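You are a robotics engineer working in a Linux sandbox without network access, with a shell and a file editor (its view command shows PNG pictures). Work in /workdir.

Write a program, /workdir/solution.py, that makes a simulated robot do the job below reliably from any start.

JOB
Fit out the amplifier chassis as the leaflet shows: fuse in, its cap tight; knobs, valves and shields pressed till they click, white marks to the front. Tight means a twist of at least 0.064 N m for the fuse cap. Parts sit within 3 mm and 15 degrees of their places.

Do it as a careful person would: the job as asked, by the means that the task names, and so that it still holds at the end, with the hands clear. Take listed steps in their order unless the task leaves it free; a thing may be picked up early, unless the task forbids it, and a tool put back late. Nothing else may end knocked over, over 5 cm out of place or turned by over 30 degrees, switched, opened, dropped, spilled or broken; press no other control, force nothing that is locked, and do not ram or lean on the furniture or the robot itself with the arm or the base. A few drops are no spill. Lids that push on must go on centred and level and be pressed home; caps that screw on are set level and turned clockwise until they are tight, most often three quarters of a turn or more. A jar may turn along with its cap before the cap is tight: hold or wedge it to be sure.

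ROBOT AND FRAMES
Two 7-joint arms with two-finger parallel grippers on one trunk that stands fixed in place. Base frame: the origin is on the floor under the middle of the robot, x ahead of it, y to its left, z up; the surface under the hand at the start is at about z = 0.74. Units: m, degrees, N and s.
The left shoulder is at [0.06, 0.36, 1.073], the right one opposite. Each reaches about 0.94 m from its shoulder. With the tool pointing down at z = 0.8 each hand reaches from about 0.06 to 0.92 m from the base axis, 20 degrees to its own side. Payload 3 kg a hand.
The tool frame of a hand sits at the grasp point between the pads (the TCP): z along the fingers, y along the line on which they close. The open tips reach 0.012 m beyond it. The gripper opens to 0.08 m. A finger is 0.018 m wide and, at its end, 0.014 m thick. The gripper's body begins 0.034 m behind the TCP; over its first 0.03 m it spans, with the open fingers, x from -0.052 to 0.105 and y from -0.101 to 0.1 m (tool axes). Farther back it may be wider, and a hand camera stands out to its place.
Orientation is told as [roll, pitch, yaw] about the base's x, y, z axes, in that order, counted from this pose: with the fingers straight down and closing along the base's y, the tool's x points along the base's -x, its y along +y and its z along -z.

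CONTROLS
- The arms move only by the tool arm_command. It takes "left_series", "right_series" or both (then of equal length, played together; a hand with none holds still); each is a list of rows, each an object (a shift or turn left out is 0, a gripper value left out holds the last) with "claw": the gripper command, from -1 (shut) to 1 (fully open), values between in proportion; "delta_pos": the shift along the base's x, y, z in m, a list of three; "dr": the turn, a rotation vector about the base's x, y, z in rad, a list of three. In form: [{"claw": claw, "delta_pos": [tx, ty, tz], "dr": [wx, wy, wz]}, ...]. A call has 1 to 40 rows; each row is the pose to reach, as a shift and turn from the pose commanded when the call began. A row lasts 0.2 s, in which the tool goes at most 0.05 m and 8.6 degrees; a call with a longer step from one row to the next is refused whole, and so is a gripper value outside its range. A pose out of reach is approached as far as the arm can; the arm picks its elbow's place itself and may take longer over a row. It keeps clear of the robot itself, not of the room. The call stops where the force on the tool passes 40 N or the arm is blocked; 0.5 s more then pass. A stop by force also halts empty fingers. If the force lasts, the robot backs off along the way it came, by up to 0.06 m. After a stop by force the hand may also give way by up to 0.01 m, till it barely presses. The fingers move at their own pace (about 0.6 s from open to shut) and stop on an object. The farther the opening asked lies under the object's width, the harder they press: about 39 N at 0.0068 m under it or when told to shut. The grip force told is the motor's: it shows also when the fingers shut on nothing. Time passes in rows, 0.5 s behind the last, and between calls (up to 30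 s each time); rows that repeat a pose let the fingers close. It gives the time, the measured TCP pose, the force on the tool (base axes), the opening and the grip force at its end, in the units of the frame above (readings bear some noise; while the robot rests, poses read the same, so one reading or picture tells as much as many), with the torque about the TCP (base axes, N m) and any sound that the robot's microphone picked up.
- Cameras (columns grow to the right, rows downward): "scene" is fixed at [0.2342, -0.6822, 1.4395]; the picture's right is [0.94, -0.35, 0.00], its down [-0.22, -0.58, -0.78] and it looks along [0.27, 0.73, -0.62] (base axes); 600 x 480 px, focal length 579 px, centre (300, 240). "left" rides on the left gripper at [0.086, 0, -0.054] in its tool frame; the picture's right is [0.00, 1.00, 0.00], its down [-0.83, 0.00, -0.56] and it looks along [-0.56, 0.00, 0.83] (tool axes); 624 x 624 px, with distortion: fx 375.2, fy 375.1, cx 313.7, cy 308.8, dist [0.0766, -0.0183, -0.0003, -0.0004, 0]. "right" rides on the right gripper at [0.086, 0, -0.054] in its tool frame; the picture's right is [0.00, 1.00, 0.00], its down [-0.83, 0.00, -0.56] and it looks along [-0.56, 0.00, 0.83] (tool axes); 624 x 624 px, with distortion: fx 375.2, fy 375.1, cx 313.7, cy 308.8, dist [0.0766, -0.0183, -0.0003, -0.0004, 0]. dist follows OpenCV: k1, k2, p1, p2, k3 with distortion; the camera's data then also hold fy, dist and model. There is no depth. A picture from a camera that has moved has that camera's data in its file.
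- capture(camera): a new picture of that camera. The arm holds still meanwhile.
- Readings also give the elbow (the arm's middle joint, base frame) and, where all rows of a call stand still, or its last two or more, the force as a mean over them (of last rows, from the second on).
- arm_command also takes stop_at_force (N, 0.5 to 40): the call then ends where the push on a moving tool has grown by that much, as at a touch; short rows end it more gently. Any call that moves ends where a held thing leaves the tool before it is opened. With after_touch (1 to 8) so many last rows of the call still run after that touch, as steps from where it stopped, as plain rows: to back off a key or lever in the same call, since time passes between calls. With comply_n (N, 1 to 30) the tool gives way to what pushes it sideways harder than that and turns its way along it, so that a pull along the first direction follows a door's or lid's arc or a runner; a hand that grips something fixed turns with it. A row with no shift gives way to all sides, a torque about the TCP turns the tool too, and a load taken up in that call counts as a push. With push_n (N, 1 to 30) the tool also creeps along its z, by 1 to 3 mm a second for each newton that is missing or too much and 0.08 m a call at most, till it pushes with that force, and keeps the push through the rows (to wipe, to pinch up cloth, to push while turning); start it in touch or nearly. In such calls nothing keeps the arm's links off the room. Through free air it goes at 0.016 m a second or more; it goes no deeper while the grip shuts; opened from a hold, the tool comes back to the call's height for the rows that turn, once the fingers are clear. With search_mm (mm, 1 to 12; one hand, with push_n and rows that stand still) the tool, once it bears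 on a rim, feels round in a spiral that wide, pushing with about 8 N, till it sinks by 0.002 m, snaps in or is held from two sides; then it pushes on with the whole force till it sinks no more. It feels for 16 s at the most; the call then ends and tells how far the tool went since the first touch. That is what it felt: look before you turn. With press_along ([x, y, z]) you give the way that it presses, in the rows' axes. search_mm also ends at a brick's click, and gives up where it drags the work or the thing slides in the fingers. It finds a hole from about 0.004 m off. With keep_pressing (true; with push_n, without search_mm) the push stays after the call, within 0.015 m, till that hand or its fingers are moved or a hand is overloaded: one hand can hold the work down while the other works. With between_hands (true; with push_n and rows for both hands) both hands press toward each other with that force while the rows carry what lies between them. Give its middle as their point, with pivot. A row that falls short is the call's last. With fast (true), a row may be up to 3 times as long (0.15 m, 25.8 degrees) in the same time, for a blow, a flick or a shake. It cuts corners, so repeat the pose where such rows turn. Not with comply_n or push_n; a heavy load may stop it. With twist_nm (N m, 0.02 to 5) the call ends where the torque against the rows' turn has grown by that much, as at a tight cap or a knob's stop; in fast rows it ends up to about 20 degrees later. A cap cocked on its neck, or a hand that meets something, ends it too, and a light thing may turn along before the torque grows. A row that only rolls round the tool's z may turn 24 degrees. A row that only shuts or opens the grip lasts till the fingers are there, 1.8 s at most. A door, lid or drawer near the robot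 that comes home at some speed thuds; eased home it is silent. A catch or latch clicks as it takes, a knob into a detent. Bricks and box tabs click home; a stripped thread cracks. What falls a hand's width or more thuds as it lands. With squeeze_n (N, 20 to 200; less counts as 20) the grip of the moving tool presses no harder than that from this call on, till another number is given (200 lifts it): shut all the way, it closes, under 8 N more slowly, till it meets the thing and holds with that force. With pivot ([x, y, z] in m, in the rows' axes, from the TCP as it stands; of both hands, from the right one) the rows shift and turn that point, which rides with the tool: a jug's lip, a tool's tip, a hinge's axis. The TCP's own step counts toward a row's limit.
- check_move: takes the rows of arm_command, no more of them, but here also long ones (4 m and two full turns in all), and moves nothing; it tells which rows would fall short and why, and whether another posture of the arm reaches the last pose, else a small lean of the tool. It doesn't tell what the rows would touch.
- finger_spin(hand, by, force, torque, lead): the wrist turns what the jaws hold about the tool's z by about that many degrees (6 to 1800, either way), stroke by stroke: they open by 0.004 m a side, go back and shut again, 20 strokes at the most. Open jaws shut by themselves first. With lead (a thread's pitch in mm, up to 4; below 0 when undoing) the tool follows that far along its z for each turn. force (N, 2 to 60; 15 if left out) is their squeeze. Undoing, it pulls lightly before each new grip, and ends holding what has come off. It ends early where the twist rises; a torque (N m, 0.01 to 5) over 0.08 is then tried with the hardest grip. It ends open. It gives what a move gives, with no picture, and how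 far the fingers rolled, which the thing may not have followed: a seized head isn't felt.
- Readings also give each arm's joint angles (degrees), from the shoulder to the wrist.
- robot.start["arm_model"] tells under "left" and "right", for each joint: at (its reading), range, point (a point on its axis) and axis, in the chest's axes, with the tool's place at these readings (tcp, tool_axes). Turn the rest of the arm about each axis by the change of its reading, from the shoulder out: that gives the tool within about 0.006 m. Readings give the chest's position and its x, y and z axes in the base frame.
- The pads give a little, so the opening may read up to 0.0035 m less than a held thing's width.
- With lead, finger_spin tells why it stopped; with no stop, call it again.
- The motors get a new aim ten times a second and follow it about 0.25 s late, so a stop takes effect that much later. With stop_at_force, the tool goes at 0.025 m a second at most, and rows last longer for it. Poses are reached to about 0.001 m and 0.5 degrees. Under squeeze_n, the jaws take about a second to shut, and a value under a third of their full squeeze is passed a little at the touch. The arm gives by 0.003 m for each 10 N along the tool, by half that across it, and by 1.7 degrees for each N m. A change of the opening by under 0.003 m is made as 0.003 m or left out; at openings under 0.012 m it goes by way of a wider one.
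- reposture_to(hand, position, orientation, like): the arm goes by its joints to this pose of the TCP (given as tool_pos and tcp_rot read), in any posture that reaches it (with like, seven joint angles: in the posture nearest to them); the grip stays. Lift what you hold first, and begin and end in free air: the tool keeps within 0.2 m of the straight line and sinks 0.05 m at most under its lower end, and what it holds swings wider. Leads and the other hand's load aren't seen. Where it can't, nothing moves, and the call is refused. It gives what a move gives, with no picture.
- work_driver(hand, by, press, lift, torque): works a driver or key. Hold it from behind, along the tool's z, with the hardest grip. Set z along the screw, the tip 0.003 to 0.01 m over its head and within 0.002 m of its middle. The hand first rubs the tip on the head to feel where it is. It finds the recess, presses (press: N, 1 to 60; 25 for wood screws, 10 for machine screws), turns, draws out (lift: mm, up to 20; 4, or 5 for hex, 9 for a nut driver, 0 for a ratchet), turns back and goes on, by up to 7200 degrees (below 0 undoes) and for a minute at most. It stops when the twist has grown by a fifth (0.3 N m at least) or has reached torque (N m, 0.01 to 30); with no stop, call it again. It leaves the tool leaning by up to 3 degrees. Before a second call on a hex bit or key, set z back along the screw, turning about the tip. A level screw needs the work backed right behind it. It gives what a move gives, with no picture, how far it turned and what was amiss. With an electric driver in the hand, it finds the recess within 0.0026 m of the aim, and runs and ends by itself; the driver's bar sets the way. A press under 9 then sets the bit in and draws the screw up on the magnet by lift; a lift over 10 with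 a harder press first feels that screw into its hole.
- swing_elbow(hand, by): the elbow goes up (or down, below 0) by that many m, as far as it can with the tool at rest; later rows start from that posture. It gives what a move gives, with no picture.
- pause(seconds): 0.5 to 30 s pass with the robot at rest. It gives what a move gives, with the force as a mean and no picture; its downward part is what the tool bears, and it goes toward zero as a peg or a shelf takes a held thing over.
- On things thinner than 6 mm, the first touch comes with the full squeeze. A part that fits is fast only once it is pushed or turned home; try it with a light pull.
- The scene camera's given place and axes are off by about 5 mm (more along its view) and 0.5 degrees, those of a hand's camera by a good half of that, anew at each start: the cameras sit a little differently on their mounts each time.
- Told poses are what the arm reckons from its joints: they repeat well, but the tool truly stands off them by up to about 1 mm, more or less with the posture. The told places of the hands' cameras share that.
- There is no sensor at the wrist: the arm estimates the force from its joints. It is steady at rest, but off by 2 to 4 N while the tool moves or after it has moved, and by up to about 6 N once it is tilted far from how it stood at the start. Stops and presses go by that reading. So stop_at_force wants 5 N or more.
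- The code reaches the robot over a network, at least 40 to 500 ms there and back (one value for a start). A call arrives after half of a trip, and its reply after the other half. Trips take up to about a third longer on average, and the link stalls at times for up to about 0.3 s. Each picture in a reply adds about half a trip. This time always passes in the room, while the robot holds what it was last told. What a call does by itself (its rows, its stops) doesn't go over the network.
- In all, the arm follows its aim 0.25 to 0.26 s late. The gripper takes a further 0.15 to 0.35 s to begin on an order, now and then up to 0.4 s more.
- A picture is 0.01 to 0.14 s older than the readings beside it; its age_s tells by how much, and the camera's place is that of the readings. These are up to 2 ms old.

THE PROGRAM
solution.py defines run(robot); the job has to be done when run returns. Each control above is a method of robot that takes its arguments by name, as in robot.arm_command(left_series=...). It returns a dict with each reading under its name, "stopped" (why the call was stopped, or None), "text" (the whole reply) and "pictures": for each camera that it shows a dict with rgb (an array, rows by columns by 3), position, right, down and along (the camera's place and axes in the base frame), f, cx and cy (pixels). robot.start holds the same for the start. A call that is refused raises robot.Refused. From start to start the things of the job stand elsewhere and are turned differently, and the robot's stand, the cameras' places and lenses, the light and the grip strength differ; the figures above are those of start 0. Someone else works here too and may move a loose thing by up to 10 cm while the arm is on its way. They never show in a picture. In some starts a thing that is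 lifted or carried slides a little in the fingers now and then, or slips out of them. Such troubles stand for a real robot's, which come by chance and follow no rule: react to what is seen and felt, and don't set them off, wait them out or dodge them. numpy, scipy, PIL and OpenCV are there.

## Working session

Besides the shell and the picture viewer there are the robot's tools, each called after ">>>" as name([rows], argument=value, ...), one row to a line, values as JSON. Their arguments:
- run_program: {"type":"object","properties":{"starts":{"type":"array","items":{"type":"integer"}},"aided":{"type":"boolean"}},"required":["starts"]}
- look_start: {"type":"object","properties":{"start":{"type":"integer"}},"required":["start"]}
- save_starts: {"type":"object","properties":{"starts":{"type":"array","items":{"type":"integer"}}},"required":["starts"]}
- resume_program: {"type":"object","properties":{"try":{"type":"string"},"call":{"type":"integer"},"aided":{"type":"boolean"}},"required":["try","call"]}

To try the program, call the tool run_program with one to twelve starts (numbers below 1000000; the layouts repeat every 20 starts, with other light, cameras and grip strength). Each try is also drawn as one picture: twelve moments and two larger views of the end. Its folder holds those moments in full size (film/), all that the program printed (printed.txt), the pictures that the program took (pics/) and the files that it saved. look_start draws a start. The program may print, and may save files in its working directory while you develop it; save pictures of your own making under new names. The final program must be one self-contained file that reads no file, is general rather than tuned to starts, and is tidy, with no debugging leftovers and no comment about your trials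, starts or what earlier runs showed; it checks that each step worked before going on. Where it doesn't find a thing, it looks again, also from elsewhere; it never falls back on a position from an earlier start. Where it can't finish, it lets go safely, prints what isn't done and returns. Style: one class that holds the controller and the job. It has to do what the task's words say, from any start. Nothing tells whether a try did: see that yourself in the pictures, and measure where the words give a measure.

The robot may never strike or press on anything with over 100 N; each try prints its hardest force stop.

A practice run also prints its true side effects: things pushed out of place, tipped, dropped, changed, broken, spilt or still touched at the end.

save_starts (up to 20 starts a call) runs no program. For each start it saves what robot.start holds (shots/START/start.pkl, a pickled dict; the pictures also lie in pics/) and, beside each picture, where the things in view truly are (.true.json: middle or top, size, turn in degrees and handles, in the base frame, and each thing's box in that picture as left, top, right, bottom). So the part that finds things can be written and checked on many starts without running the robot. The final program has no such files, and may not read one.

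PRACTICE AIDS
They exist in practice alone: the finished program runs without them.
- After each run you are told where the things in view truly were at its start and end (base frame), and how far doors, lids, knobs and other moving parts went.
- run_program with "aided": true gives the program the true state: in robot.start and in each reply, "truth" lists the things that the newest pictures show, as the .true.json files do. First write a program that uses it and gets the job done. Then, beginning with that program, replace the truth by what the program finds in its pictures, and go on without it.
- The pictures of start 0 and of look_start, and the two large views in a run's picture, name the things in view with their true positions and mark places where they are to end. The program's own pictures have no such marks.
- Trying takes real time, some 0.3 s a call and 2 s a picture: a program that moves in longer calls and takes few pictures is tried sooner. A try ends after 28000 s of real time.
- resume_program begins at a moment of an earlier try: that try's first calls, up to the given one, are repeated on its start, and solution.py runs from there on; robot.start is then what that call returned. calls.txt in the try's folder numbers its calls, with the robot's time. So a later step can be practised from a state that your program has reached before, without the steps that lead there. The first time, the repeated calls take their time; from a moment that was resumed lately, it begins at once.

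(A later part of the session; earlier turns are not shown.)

View /workdir/pics/scenes6.png

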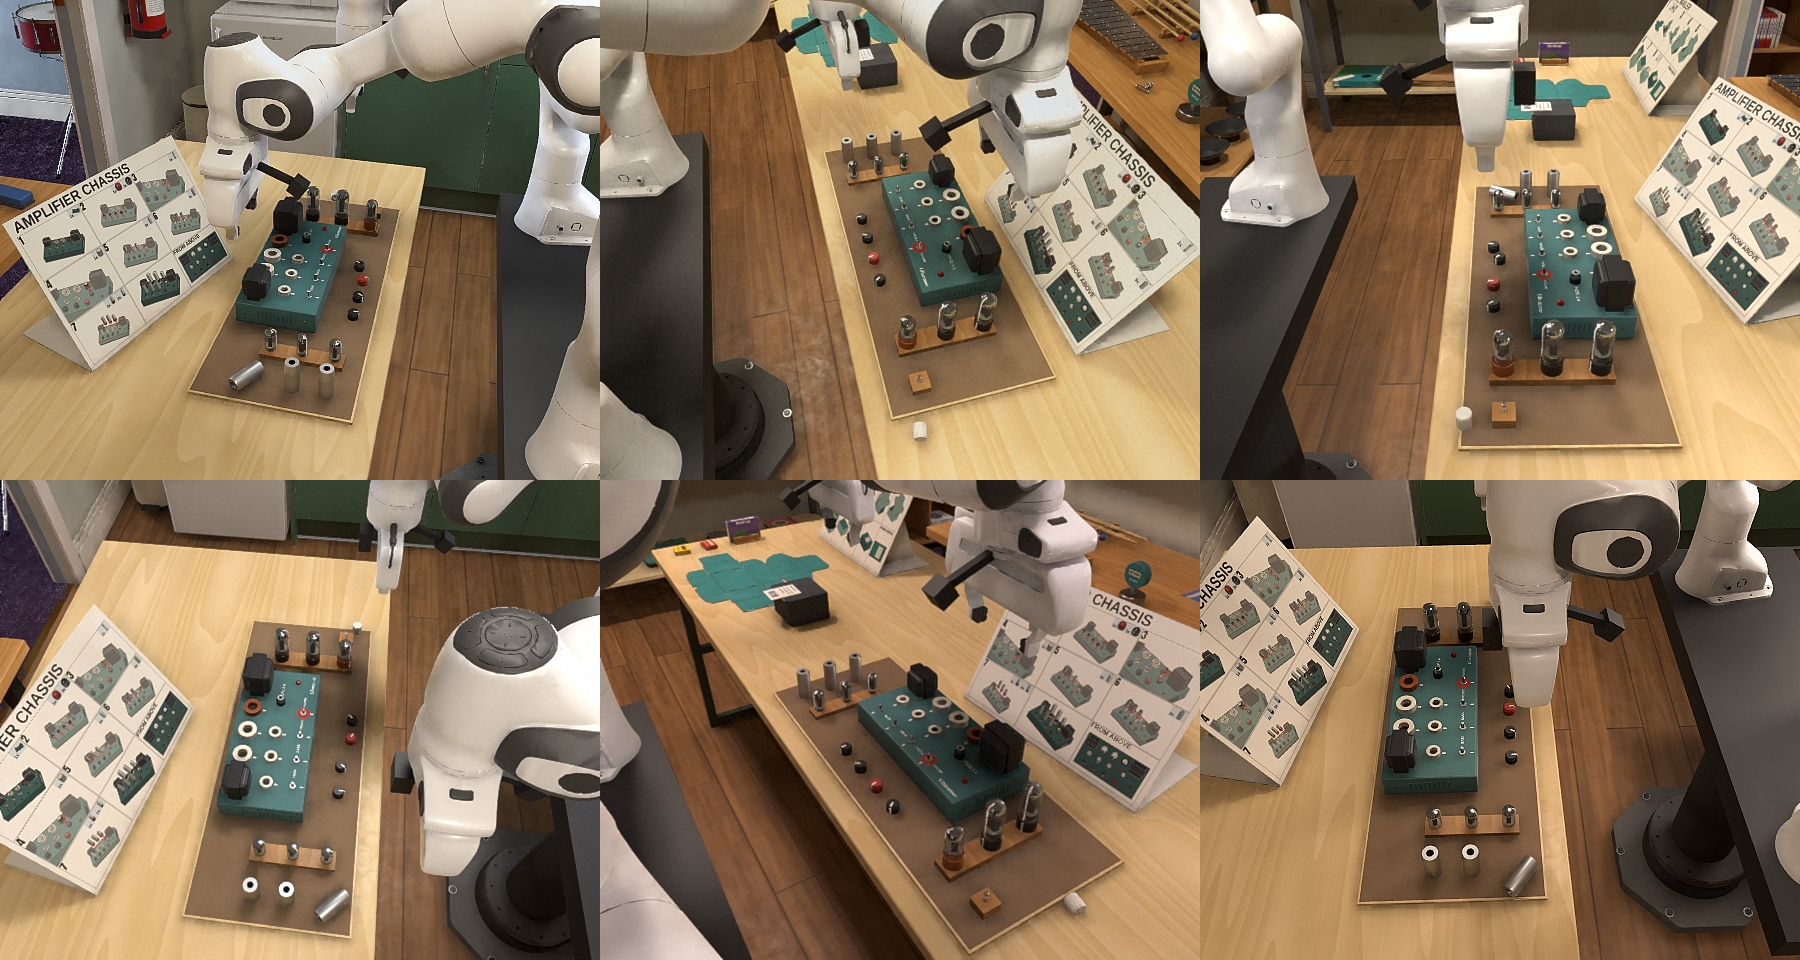

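```bash
cd /workdir; mkdir -p dev; cat > dev/base.py <<'E'
import numpy as np, cv2, pickle
from scipy.spatial.transform import Rotation as Rot
R0=np.diag([-1.,1,-1])
def rpy2R(r): return Rot.from_euler('xyz',r,degrees=True).as_matrix()@R0
def R2rpy(R): return Rot.from_matrix(R@R0.T).as_euler('xyz',degrees=True)
class B:
    def __init__(s,robot):
        s.r=robot; s.last=robot.start; s.n=0; s.shots=[]
    def pose(s,h):
        return np.array(s.last[h+'_tool_pos']),rpy2R(s.last[h+'_tcp_rot'])
    def rows(s,h,p,R,claw=None,step=0.04,ang=7.5,hold=0):
        p0,Rc=s.pose(h)
        d=np.array(p)-p0; w=Rot.from_matrix(R@Rc.T).as_rotvec()
        n=int(max(1,np.ceil(np.linalg.norm(d)/step),np.ceil(np.degrees(np.linalg.norm(w))/ang)))
        rows=[dict(delta_pos=(d*k/n).tolist(),dr=(w*k/n).tolist()) for k in range(1,n+1)]
        rows+= [dict(rows[-1]) for _ in range(hold)]
        if claw is not None:
            for r in rows: r['claw']=claw
        return rows
    def cmd(s,h,rows,**kw):
        s.last=s.r.arm_command(**{h+'_series':rows},**kw)
        return s.last
    def go(s,h,p,rpy=(0,0,0),claw=None,step=0.04,hold=0,show=False,**kw):
        R=rpy2R(rpy) if np.shape(rpy)==(3,) else rpy
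        r=s.cmd(h,s.rows(h,p,R,claw,step,hold=hold),**kw)
        s.rep(h,np.round(p,4))
        if show: print(r['text'])
        return r
    def rep(s,h,tag=''):
        r=s.last
        extra=[l for l in r['text'].split('\n') if not l.startswith(('left_','right_','chest','time_s'))]
        print(f"t={r['time_s']:.1f}",h,tag,'pos',r[h+'_tool_pos'],r[h+'_tcp_rot'],'F',r[h+'_wrist_force'],'T',r[h+'_wrist_torque'],'w',r[h+'_gripper_width'],'g',r[h+'_grip_force'],'stop',r['stopped'],extra)
    def grip(s,h,w,n=3,**kw):
        s.cmd(h,[dict(claw=w/0.04-1)]*n,**kw); s.rep(h,f'grip {w}')
    def cap(s,h,name=None):
        r=s.r.capture(camera=h); p=r['pictures'][h]
        if name:
            pickle.dump(dict(pic=p,tcp=r.get(h+'_tool_pos'),rot=r.get(h+'_tcp_rot'),truth=r.get('truth')),open(name+'.pkl','wb'))
            cv2.imwrite(name+'.png',p['rgb'][:,:,::-1])
        return p
    def look(s,h,target,dist,rpy,name=None):
        R=rpy2R(rpy)
        along=R@np.array([-0.564,0,0.826])
        cam=np.array(target)-along*dist
        s.go(h,cam-R@np.array([0.086,0,-0.054]),rpy)
        return s.cap(h,name)
E
cat dev/base.py > solution.py; cat >> solution.py <<'E'
def run(robot):
    b=B(robot)
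    c=np.array([0.59,0.07,0])
    b.go('left',[0.45,0.45,1.05],show=True)
    b.go('right',[0.6,0.06,1.1])
    print(list(b.last.keys()), list(b.last['pictures'].keys()))
    b.look('right',[0.86,0.06,0.87],0.36,(0,-15,0),'leaf')
    b.look('right',[0.86,0.13,0.93],0.2,(0,-15,0),'leaf1')
    b.look('right',[0.86,-0.02,0.93],0.2,(0,-15,0),'leaf2')
    b.look('right',[0.8,-0.02,0.82],0.2,(0,-15,0),'leaf3')
    b.look('right',[0.8,0.13,0.82],0.2,(0,-15,0),'leaf4')
    b.go('right',[0.6,0.06,1.1])
    b.look('right',[0.59,0.07,0.8],0.28,(0,30,0),'chassis')
    b.look('right',[0.58,0.0,0.8],0.17,(0,20,0),'chassis1')
    b.look('right',[0.58,0.12,0.8],0.17,(0,20,0),'chassis2')
    b.look('right',[0.46,0.07,0.76],0.17,(0,20,0),'knobs')
    b.go('right',[0.5,-0.15,1.0])
    b.look('right',[0.53,-0.158,0.8],0.2,(0,0,0),'bigv')
    b.look('right',[0.465,-0.235,0.77],0.13,(0,0,0),'fuse')
    b.look('right',[0.527,-0.306,0.75],0.13,(0,0,0),'cap')
    b.go('right',[0.5,-0.25,1.0])
    b.look('left',[0.52,0.33,0.78],0.18,(0,0,0),'small')
    b.look('left',[0.52,0.33,0.78],0.18,(0,30,0),'small2')
E
```

```text
(no output)
```

>>> run_program(starts=[0], aided=true)

```text
start 0: the program ran to its end; ended at 43 s after 33 calls; force stops 0; side effects: none; picture: runs/002_start0/film.png
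truly, at the start (base frame, m): long fuse middle [0.465, -0.235, 0.765], turned -90.0 degrees; black pointer knob middle [0.45, 0.16, 0.757], turned -90.0 degrees; black pointer knob middle [0.45, -0.01, 0.757], turned -55.0 degrees; black pointer knob middle [0.45, 0.103, 0.757], turned -120.0 degrees; red pointer knob middle [0.45, 0.046, 0.757], turned -80.0 degrees; small valve middle [0.46, 0.295, 0.779], turned -90.0 degrees; valve shield middle [0.442, 0.386, 0.764], turned 11.0 degrees; small valve middle [0.52, 0.295, 0.779], turned -120.0 degrees; valve shield middle [0.52, 0.37, 0.779], turned -90.0 degrees; small valve middle [0.58, 0.295, 0.779], turned -75.0 degrees; valve shield middle [0.58, 0.37, 0.779], turned -90.0 degrees; power valve middle [0.605, -0.158, 0.8], turned -70.0 degrees; power valve middle [0.535, -0.158, 0.8], turned -90.0 degrees; rectifier valve middle [0.465, -0.158, 0.792], turned -125.0 degrees; fuse cap middle [0.527, -0.306, 0.75], turned 178.0 degrees; amplifier chassis middle [0.59, 0.07, 0.806], turned -90.0 degrees
truly, at the end (base frame, m): long fuse middle [0.465, -0.235, 0.765], turned -90.0 degrees; black pointer knob middle [0.45, 0.16, 0.757], turned -90.0 degrees; black pointer knob middle [0.45, -0.01, 0.757], turned -55.0 degrees; black pointer knob middle [0.45, 0.103, 0.757], turned -120.0 degrees; red pointer knob middle [0.45, 0.046, 0.757], turned -80.0 degrees; small valve middle [0.46, 0.295, 0.779], turned -90.0 degrees; valve shield middle [0.442, 0.386, 0.764], turned 11.0 degrees; small valve middle [0.52, 0.295, 0.779], turned -120.0 degrees; valve shield middle [0.52, 0.37, 0.779], turned -90.0 degrees; small valve middle [0.58, 0.295, 0.779], turned -75.0 degrees; valve shield middle [0.58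, 0.37, 0.779], turned -90.0 degrees; power valve middle [0.605, -0.158, 0.8], turned -70.0 degrees; power valve middle [0.535, -0.158, 0.8], turned -90.0 degrees; rectifier valve middle [0.465, -0.158, 0.792], turned -125.0 degrees; fuse cap middle [0.527, -0.306, 0.75], turned 178.0 degrees; amplifier chassis middle [0.59, 0.07, 0.806], turned -90.0 degrees
3, -0.1, 0.3] F [1.1, -1.4, 0.6] T [0.19, 0.08, -0.12] w 0.08 g 0.0 stop None ["right joints allow a turn about the tool's z of: [80.0, -260.0]"]
t=18.8 right [0.6164 0.07   0.9895] pos [0.6165, 0.07, 0.9905] [0.3, 29.9, 0.1] F [1.6, 0.1, 0.3] T [0.06, 0.19, -0.03] w 0.08 g 0.0 stop None ["right joints allow a turn about the tool's z of: [10.0, -10.0]"]
t=21.1 right [0.6003 0.     0.8846] pos [0.6002, -0.0004, 0.8845] [-0.4, 20.4, -0.1] F [1.7, -1.2, 0.0] T [0.16, 0.28, 0.0] w 0.08 g 0.2 stop None ["right joints allow a turn about the tool's z of: [100.0, -260.0]"]
t=23.2 right [0.6003 0.12   0.8846] pos [0.6008, 0.1194, 0.8844] [-0.1, 20.2, -0.1] F [2.2, -1.5, 1.1] T [0.16, 0.25, -0.11] w 0.08 g 0.1 stop None ["right joints allow a turn about the tool's z of: [90.0, -260.0]"]
t=25.3 right [0.4803 0.07   0.8446] pos [0.4804, 0.0709, 0.8449] [0.3, 19.6, 0.0] F [2.0, -0.1, 0.8] T [0.09, 0.2, 0.01] w 0.08 g 0.0 stop None ["right joints allow a turn about the tool's z of: [90.0, -280.0]"]
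t=28.7 right [ 0.5  -0.15  1.  ] pos [0.4997, -0.1489, 0.999] [-0.2, 0.2, 0.3] F [0.4, -0.3, 0.5] T [0.09, -0.02, -0.04] w 0.08 g 0.1 stop None ["right joints allow a turn about the tool's z of: [90.0, -230.0]"]
t=30.9 right [ 0.5032 -0.158   0.9112] pos [0.503, -0.1586, 0.9115] [0.0, -0.3, -0.2] F [0.5, -0.5, 0.4] T [-0.02, 0.2, 0.05] w 0.08 g 0.1 stop None ["right joints allow a turn about the tool's z of: [90.0, -230.0]"]
t=32.7 right [ 0.4777 -0.235   0.8234] pos [0.4779, -0.2358, 0.8236] [0.3, 0.1, 0.0] F [0.2, -0.9, 0.1] T [0.13, 0.15, -0.04] w 0.08 g 0.0 stop None ["right joints allow a turn about the tool's z of: [150.0, -270.0]"]
t=34.5 right [ 0.5397 -0.306   0.8034] pos [0.54, -0.306, 0.8033] [-0.2, 0.3, 0.1] F [0.7, -0.9, -1.0] T [0.1, 0.08, -0.07] w 0.08 g 0.0 stop None ["right joints allow a turn about the tool's z of: [160.0, -260.0]"]
t=36.9 right [ 0.5  -0.25  1.  ] pos [0.4998, -0.2502, 0.9998] [0.2, -0.1, 0.0] F [1.5, -1.4, 0.5] T [0.14, 0.14, -0.06] w 0.08 g 0.1 stop None ["right joints allow a turn about the tool's z of: [110.0, -230.0]"]
t=39.7 left [0.5045 0.33   0.8747] pos [0.504, 0.3318, 0.8744] [0.0, 0.0, -0.1] F [0.8, 0.7, -0.7] T [0.08, 0.02, -0.12] w 0.08 g 0.1 stop None ["left joints allow a turn about the tool's z of: [210.0, -110.0]"]
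t=42.1 left [0.5539 0.33   0.8698] pos [0.5534, 0.3302, 0.8706] [0.0, 29.9, -0.1] F [2.4, -0.1, 0.3] T [0.13, 0.4, 0.18] w 0.08 g 0.0 stop None ["left joints allow a turn about the tool's z of: [250.0, -120.0]"]
```

```bash
cd /workdir; ls runs/002_start0 runs/002_start0/pics; head -c 3000 runs/002_start0/printed.txt; cat runs/002_start0/calls.txt | head; cat > dev/mont.py <<'E'
import sys
from PIL import Image
# usage: mont.py out cols scale rot files...
out,cols,scale,rot=sys.argv[1],int(sys.argv[2]),float(sys.argv[3]),int(sys.argv[4])
ims=[Image.open(f).convert('RGB').rotate(rot) for f in sys.argv[5:]]
ims=[i.resize((int(i.width*scale),int(i.height*scale)),Image.LANCZOS) for i in ims]
w=max(i.width for i in ims);h=max(i.height for i in ims)
W=Image.new('RGB',(w*cols,h*((len(ims)+cols-1)//cols)))
for k,i in enumerate(ims): W.paste(i,((k%cols)*w,(k//cols)*h))
W.save(out)
E
cd runs/002_start0; python3 ../../dev/mont.py ../../pics/m.png 2 1.4 180 leaf1.png leaf2.png leaf4.png leaf3.png
```

```text
runs/002_start0:
bigv.pkl
bigv.png
calls.txt
cap.pkl
cap.png
chassis.pkl
chassis.png
chassis1.pkl
chassis1.png
chassis2.pkl
chassis2.png
film
film.png
fuse.pkl
fuse.png
knobs.pkl
knobs.png
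leaf.pkl
leaf.png
leaf1.pkl
leaf1.png
leaf2.pkl
leaf2.png
leaf3.pkl
leaf3.png
leaf4.pkl
leaf4.png
pics
printed.txt
small.pkl
small.png
small2.pkl
small2.png
solution.py

runs/002_start0/pics:
000_left.json
000_left.png
000_right.json
000_right.png
000_scene.json
000_scene.png
005_right.json
005_right.png
007_right.json
007_right.png
009_right.json
009_right.png
012_right.json
012_right.png
014_right.json
014_right.png
018_right.json
018_right.png
020_right.json
020_right.png
022_right.json
022_right.png
025_right.json
025_right.png
029_right.json
029_right.png
031_right.json
031_right.png
033_right.json
033_right.png
037_left.json
037_left.png
040_left.json
040_left.png
t=2.5 left [0.45 0.45 1.05] pos [0.4506, 0.4495, 1.0503] [0.0, 0.0, 0.0] F [-0.9, 0.5, -0.7] T [0.0, -0.07, -0.15] w 0.08 g 0.1 stop None ["left joints allow a turn about the tool's z of: [240.0, -180.0]"]
time_s: 2.5
left_tool_pos: [0.4506, 0.4495, 1.0503]
left_tcp_rot: [0.0, 0.0, 0.0]
left_wrist_force: [-0.9, 0.5, -0.7]
left_wrist_torque: [0.0, -0.07, -0.15]
left_gripper_width: 0.08
left_grip_force: 0.1
left_joint angles: [-4.8, -24.6, -7.8, 147.0, -3.9, 57.4, -9.9]
left_elbow: [0.0019, 0.366, 1.3938]
right_tool_pos: [0.6237, -0.1904, 1.1019]
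right_tcp_rot: [0.0, 0.0, 0.1]
right_wrist_force: [0.7, -0.6, 1.1]
right_wrist_torque: [0.05, 0.02, 0.05]
right_gripper_width: 0.08
right_grip_force: 0.1
right_joint angles: [11.7, 5.9, 5.2, 106.6, -0.6, 67.6, 17.1]
right_elbow: [0.1698, -0.329, 1.3791]
left joints allow a turn about the tool's z of: [240.0, -180.0]
chest position: [0.0001, 0.0001, 1.0731]
chest axes: [[1.0, 0.0, 0.0], [0.0, 1.0, 0.0], [0.0, 0.0, 1.0]]
t=4.7 right [0.6  0.06 1.1 ] pos [0.5999, 0.0602, 1.1] [-0.1, 0.0, 0.0] F [1.1, -0.4, 1.1] T [0.05, -0.01, -0.04] w 0.08 g 0.0 stop None ["right joints allow a turn about the tool's z of: [80.0, -260.0]"]
['stopped', 'text', 'time_s', 'left_tool_pos', 'left_tcp_rot', 'left_wrist_force', 'left_wrist_torque', 'left_gripper_width', 'left_grip_force', 'left_joint angles', 'left_elbow', 'right_tool_pos', 'right_tcp_rot', 'right_wrist_force', 'right_wrist_torque', 'right_gripper_width', 'right_grip_force', 'right_joint angles', 'right_elbow', "right joints allow a turn about the tool's z of", 'chest position', 'chest axes', 'truth', 'pictures'] []
t=6.0 right [0.684  0.06   1.0748] pos [0.6837, 0.0608, 1.0755] [0.0, -14.7, 0.0] F [-0.4, -0.4, -0.2] T [0.06, -0.12, -0.01] w 0.08 g 0.1 stop None ["right joints allow a turn about the tool's z of: [80.0, -260.0]"]
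t=8.2 right [0.8053 0.13   1.0305] pos [0.754, 0.0993, 1.0479] [0.2, -15.0, -0.1] F [0.2, -0.5, -0.9] T [0.0, 0.04, 0.03] w 0.08 g 0.1 stop None ['right hand out of reach, approached as far as the arm can: row 3 (row 3: the arm is stretched; short by 0.025 m and 0.0 degrees)', "right joints allow a turn about the tool's z of: [80.0, -250.0]"]
t=10.2 right [ 0.8053 -0.02    1.0305] pos [0.8058, -0.0193, 1.0313] [0.2, -14.9, 0.0] F [0.8, -0.9, 0.4] T [0.14, 0.0, -0.06] w 0.08 g 0.0 stop None ["right joints allow a turn about the tool's z of: [100.0, -250.0]"]
t=12.2 right [ 0.7453 -0.02    0.9205] pos [0.7451, -0.0209, 0.9202] [-0.1, -15.5, 0.0] F [-0.4, -0.7, 1.2] T [0.09, -0.06, 0.06] w 0.08 g 0.0 stop None ["right joints allow a turn about the tool's z of: [110.0, -260.0]"]
t=14.3 right [0.7453 0.13   0.9205] pos [0.7455, 0.1301, 0.921] [-0.4, -14.9, -0.2] F [0.5, 0.2, 0.4] T [0.01, -0.11, -0.01] w 0.08 g 0.0 stop None ["right joints allow a turn about the tool's z of: [80.0, -250.0]"]
t=16.9 right [0.6  0.06 1.1 ] pos [0.5995, 0.0605, 1.099] [0.3, -0.1, 0.3] F [1.1, -1.4, 0.6] T [0.19, 0.08, -0.12] w 0.08 g 0.0 stop None ["right joints all1 2.5 s arm_command
2 4.7 s arm_command
3 6.0 s arm_command
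4 6.3 s capture
5 8.2 s arm_command
6 8.4 s capture
7 10.2 s arm_command
8 10.4 s capture
9 12.2 s arm_command
10 12.5 s capture
```

View /workdir/pics/m.png

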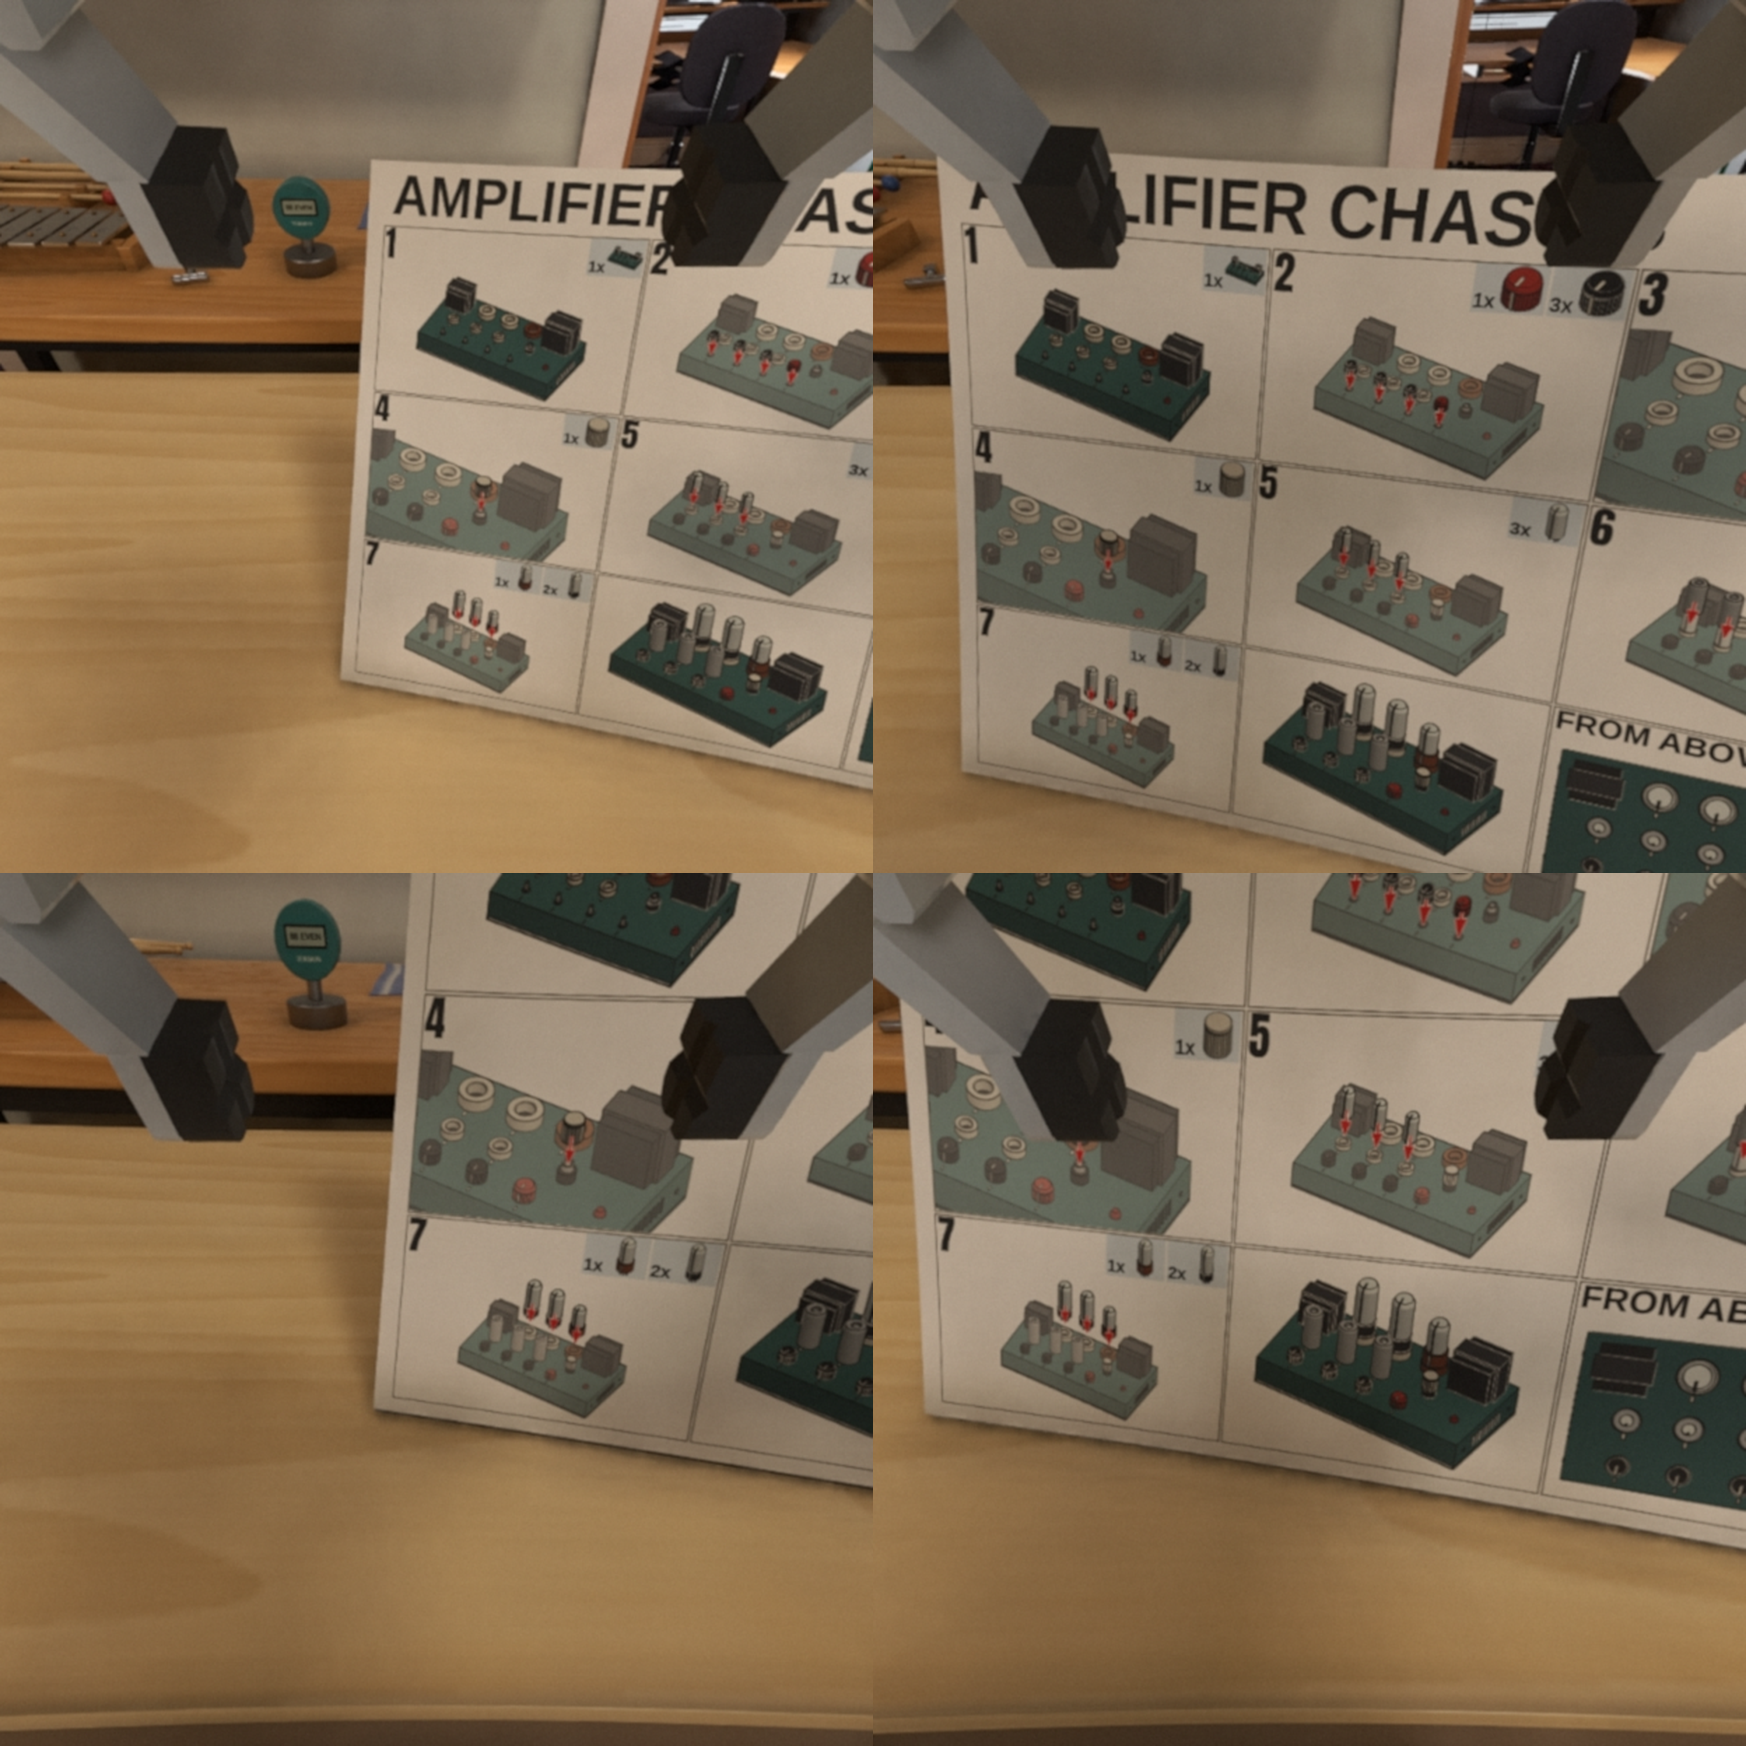

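```bash
cd /workdir/runs/002_start0; python3 ../../dev/mont.py ../../pics/m.png 2 1.4 180 chassis2.png chassis1.png chassis.png knobs.png;  python3 ../../dev/mont.py ../../pics/m2.png 2 1.4 180 bigv.png fuse.png cap.png small.png
```

```text
(no output)
```

View /workdir/pics/m.png

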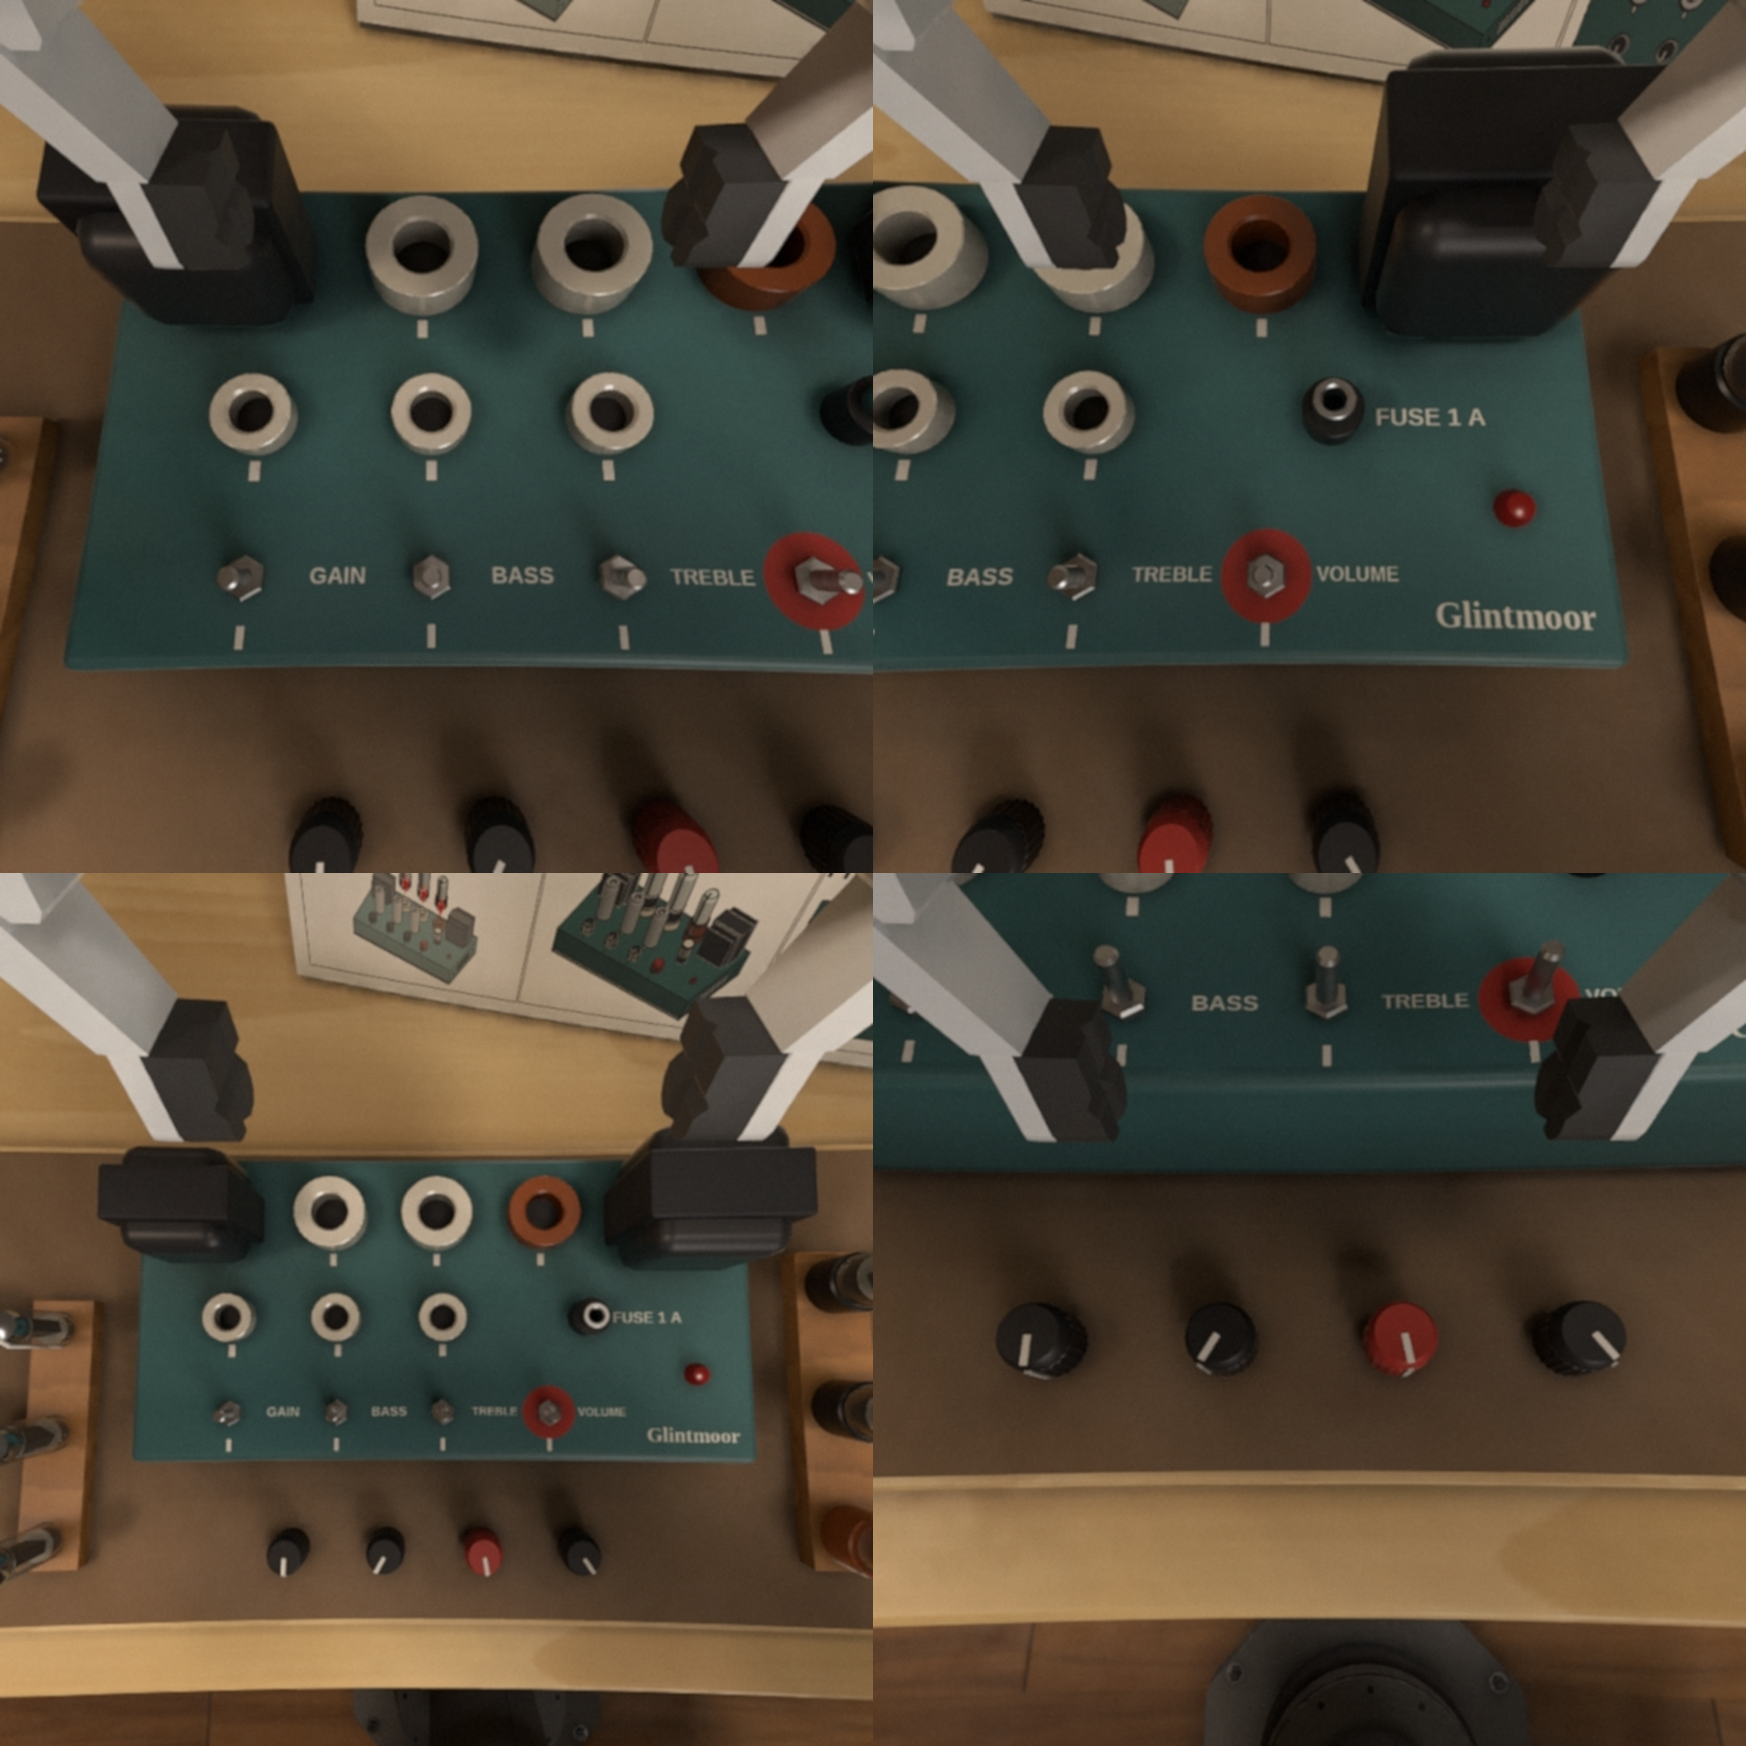

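View /workdir/pics/m2.png

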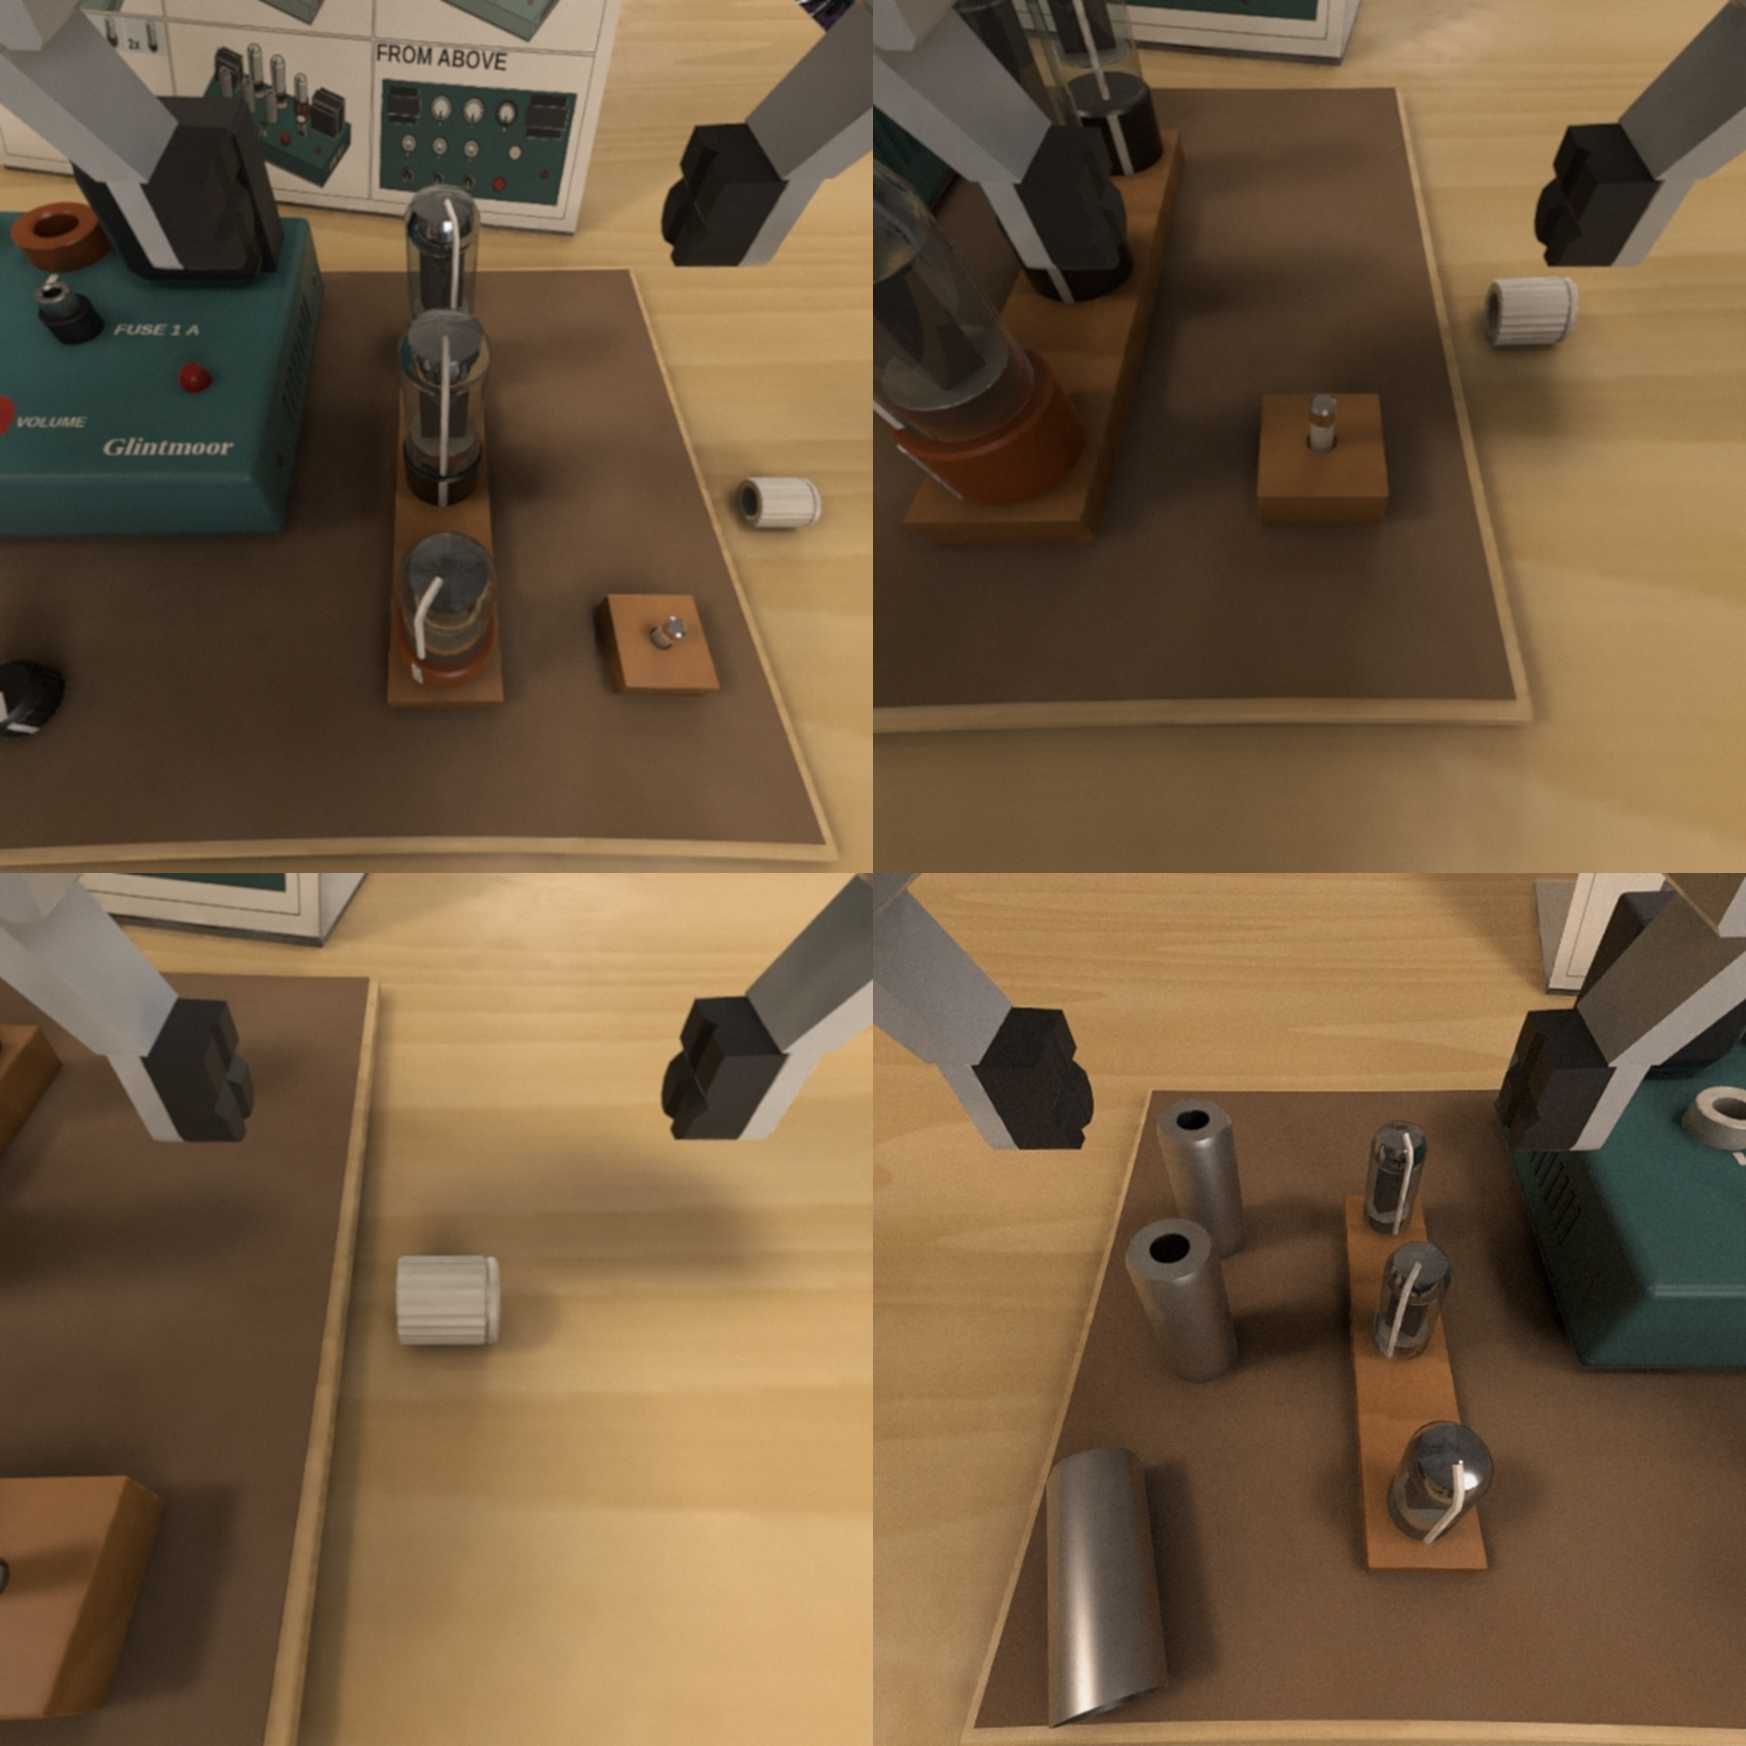

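```bash
cd /workdir; cat dev/base.py > solution.py; cat >> solution.py <<'E'
def run(robot):
    b=B(robot)
    b.rep=lambda *a:None
    b.go('left',[0.45,0.5,1.05])
    b.go('right',[0.55,0.0,1.05])
    k=0
    for tgt,d,rpy in [([0.59,0.07,0.79],0.26,(0,15,0)),([0.59,0.07,0.79],0.24,(0,0,0)),([0.59,0.07,0.79],0.24,(0,0,45)),([0.59,0.07,0.79],0.24,(0,0,90)),([0.59,0.07,0.79],0.24,(0,0,135)),([0.59,0.07,0.79],0.24,(0,0,45)),([0.59,0.07,0.79],0.24,(0,0,-45)),([0.59,0.07,0.79],0.24,(0,0,-70)),([0.59,0.07,0.79],0.24,(0,-20,0)),([0.57,0.03,0.79],0.17,(0,-15,0)),([0.57,0.12,0.79],0.17,(0,-15,0)),([0.57,0.12,0.79],0.17,(0,0,0)),([0.57,0.0,0.79],0.17,(0,0,0)),([0.55,0.07,0.79],0.14,(0,0,0))]:
        b.look('right',tgt,d,rpy,f'r{k:02d}'); k+=1; print(b.last['right_tool_pos'],b.last['right_tcp_rot'],b.last['right_joint angles'])
    b.go('right',[0.5,0.0,0.95])
    b.look('right',[0.53,-0.158,0.8],0.2,(0,0,-60),'v0')
    b.look('right',[0.53,-0.158,0.8],0.2,(0,0,0),'v1')
    b.look('right',[0.53,-0.158,0.8],0.22,(0,0,90),'v2')
    b.look('right',[0.53,-0.158,0.8],0.22,(-30,0,90),'v3')
    b.look('right',[0.465,-0.235,0.77],0.14,(0,0,90),'v4')
    b.go('right',[0.5,-0.3,1.0])
    k=0
    b.go('left',[0.55,0.14,1.05])
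    for tgt,d,rpy in [([0.59,0.07,0.79],0.26,(0,15,0)),([0.59,0.07,0.79],0.24,(0,0,0)),([0.59,0.07,0.79],0.24,(0,0,-45)),([0.59,0.07,0.79],0.24,(0,0,-90)),([0.59,0.07,0.79],0.24,(0,0,0)),([0.59,0.07,0.79],0.24,(0,0,60)),([0.57,0.12,0.79],0.17,(0,0,0)),([0.57,0.03,0.79],0.17,(0,-15,0))]:
        b.look('left',tgt,d,rpy,f'l{k:02d}'); k+=1; print(b.last['left_tool_pos'],b.last['left_tcp_rot'],b.last['left_joint angles'])
    b.go('left',[0.5,0.2,1.0])
    b.look('left',[0.52,0.33,0.78],0.18,(0,0,0),'s0')
    b.look('left',[0.52,0.33,0.78],0.18,(0,0,-80),'s1')
    b.look('left',[0.52,0.33,0.78],0.18,(0,0,0),'s2')
    b.look('left',[0.52,0.33,0.78],0.18,(0,0,80),'s3')
    b.look('left',[0.46,0.36,0.78],0.18,(0,-20,0),'s4')
    b.grip('left',0.03); b.cap('left','g30')
    b.grip('left',0.0); b.cap('left','g0')
    b.cap('scene','sc')
E
```

```text
(no output)
```

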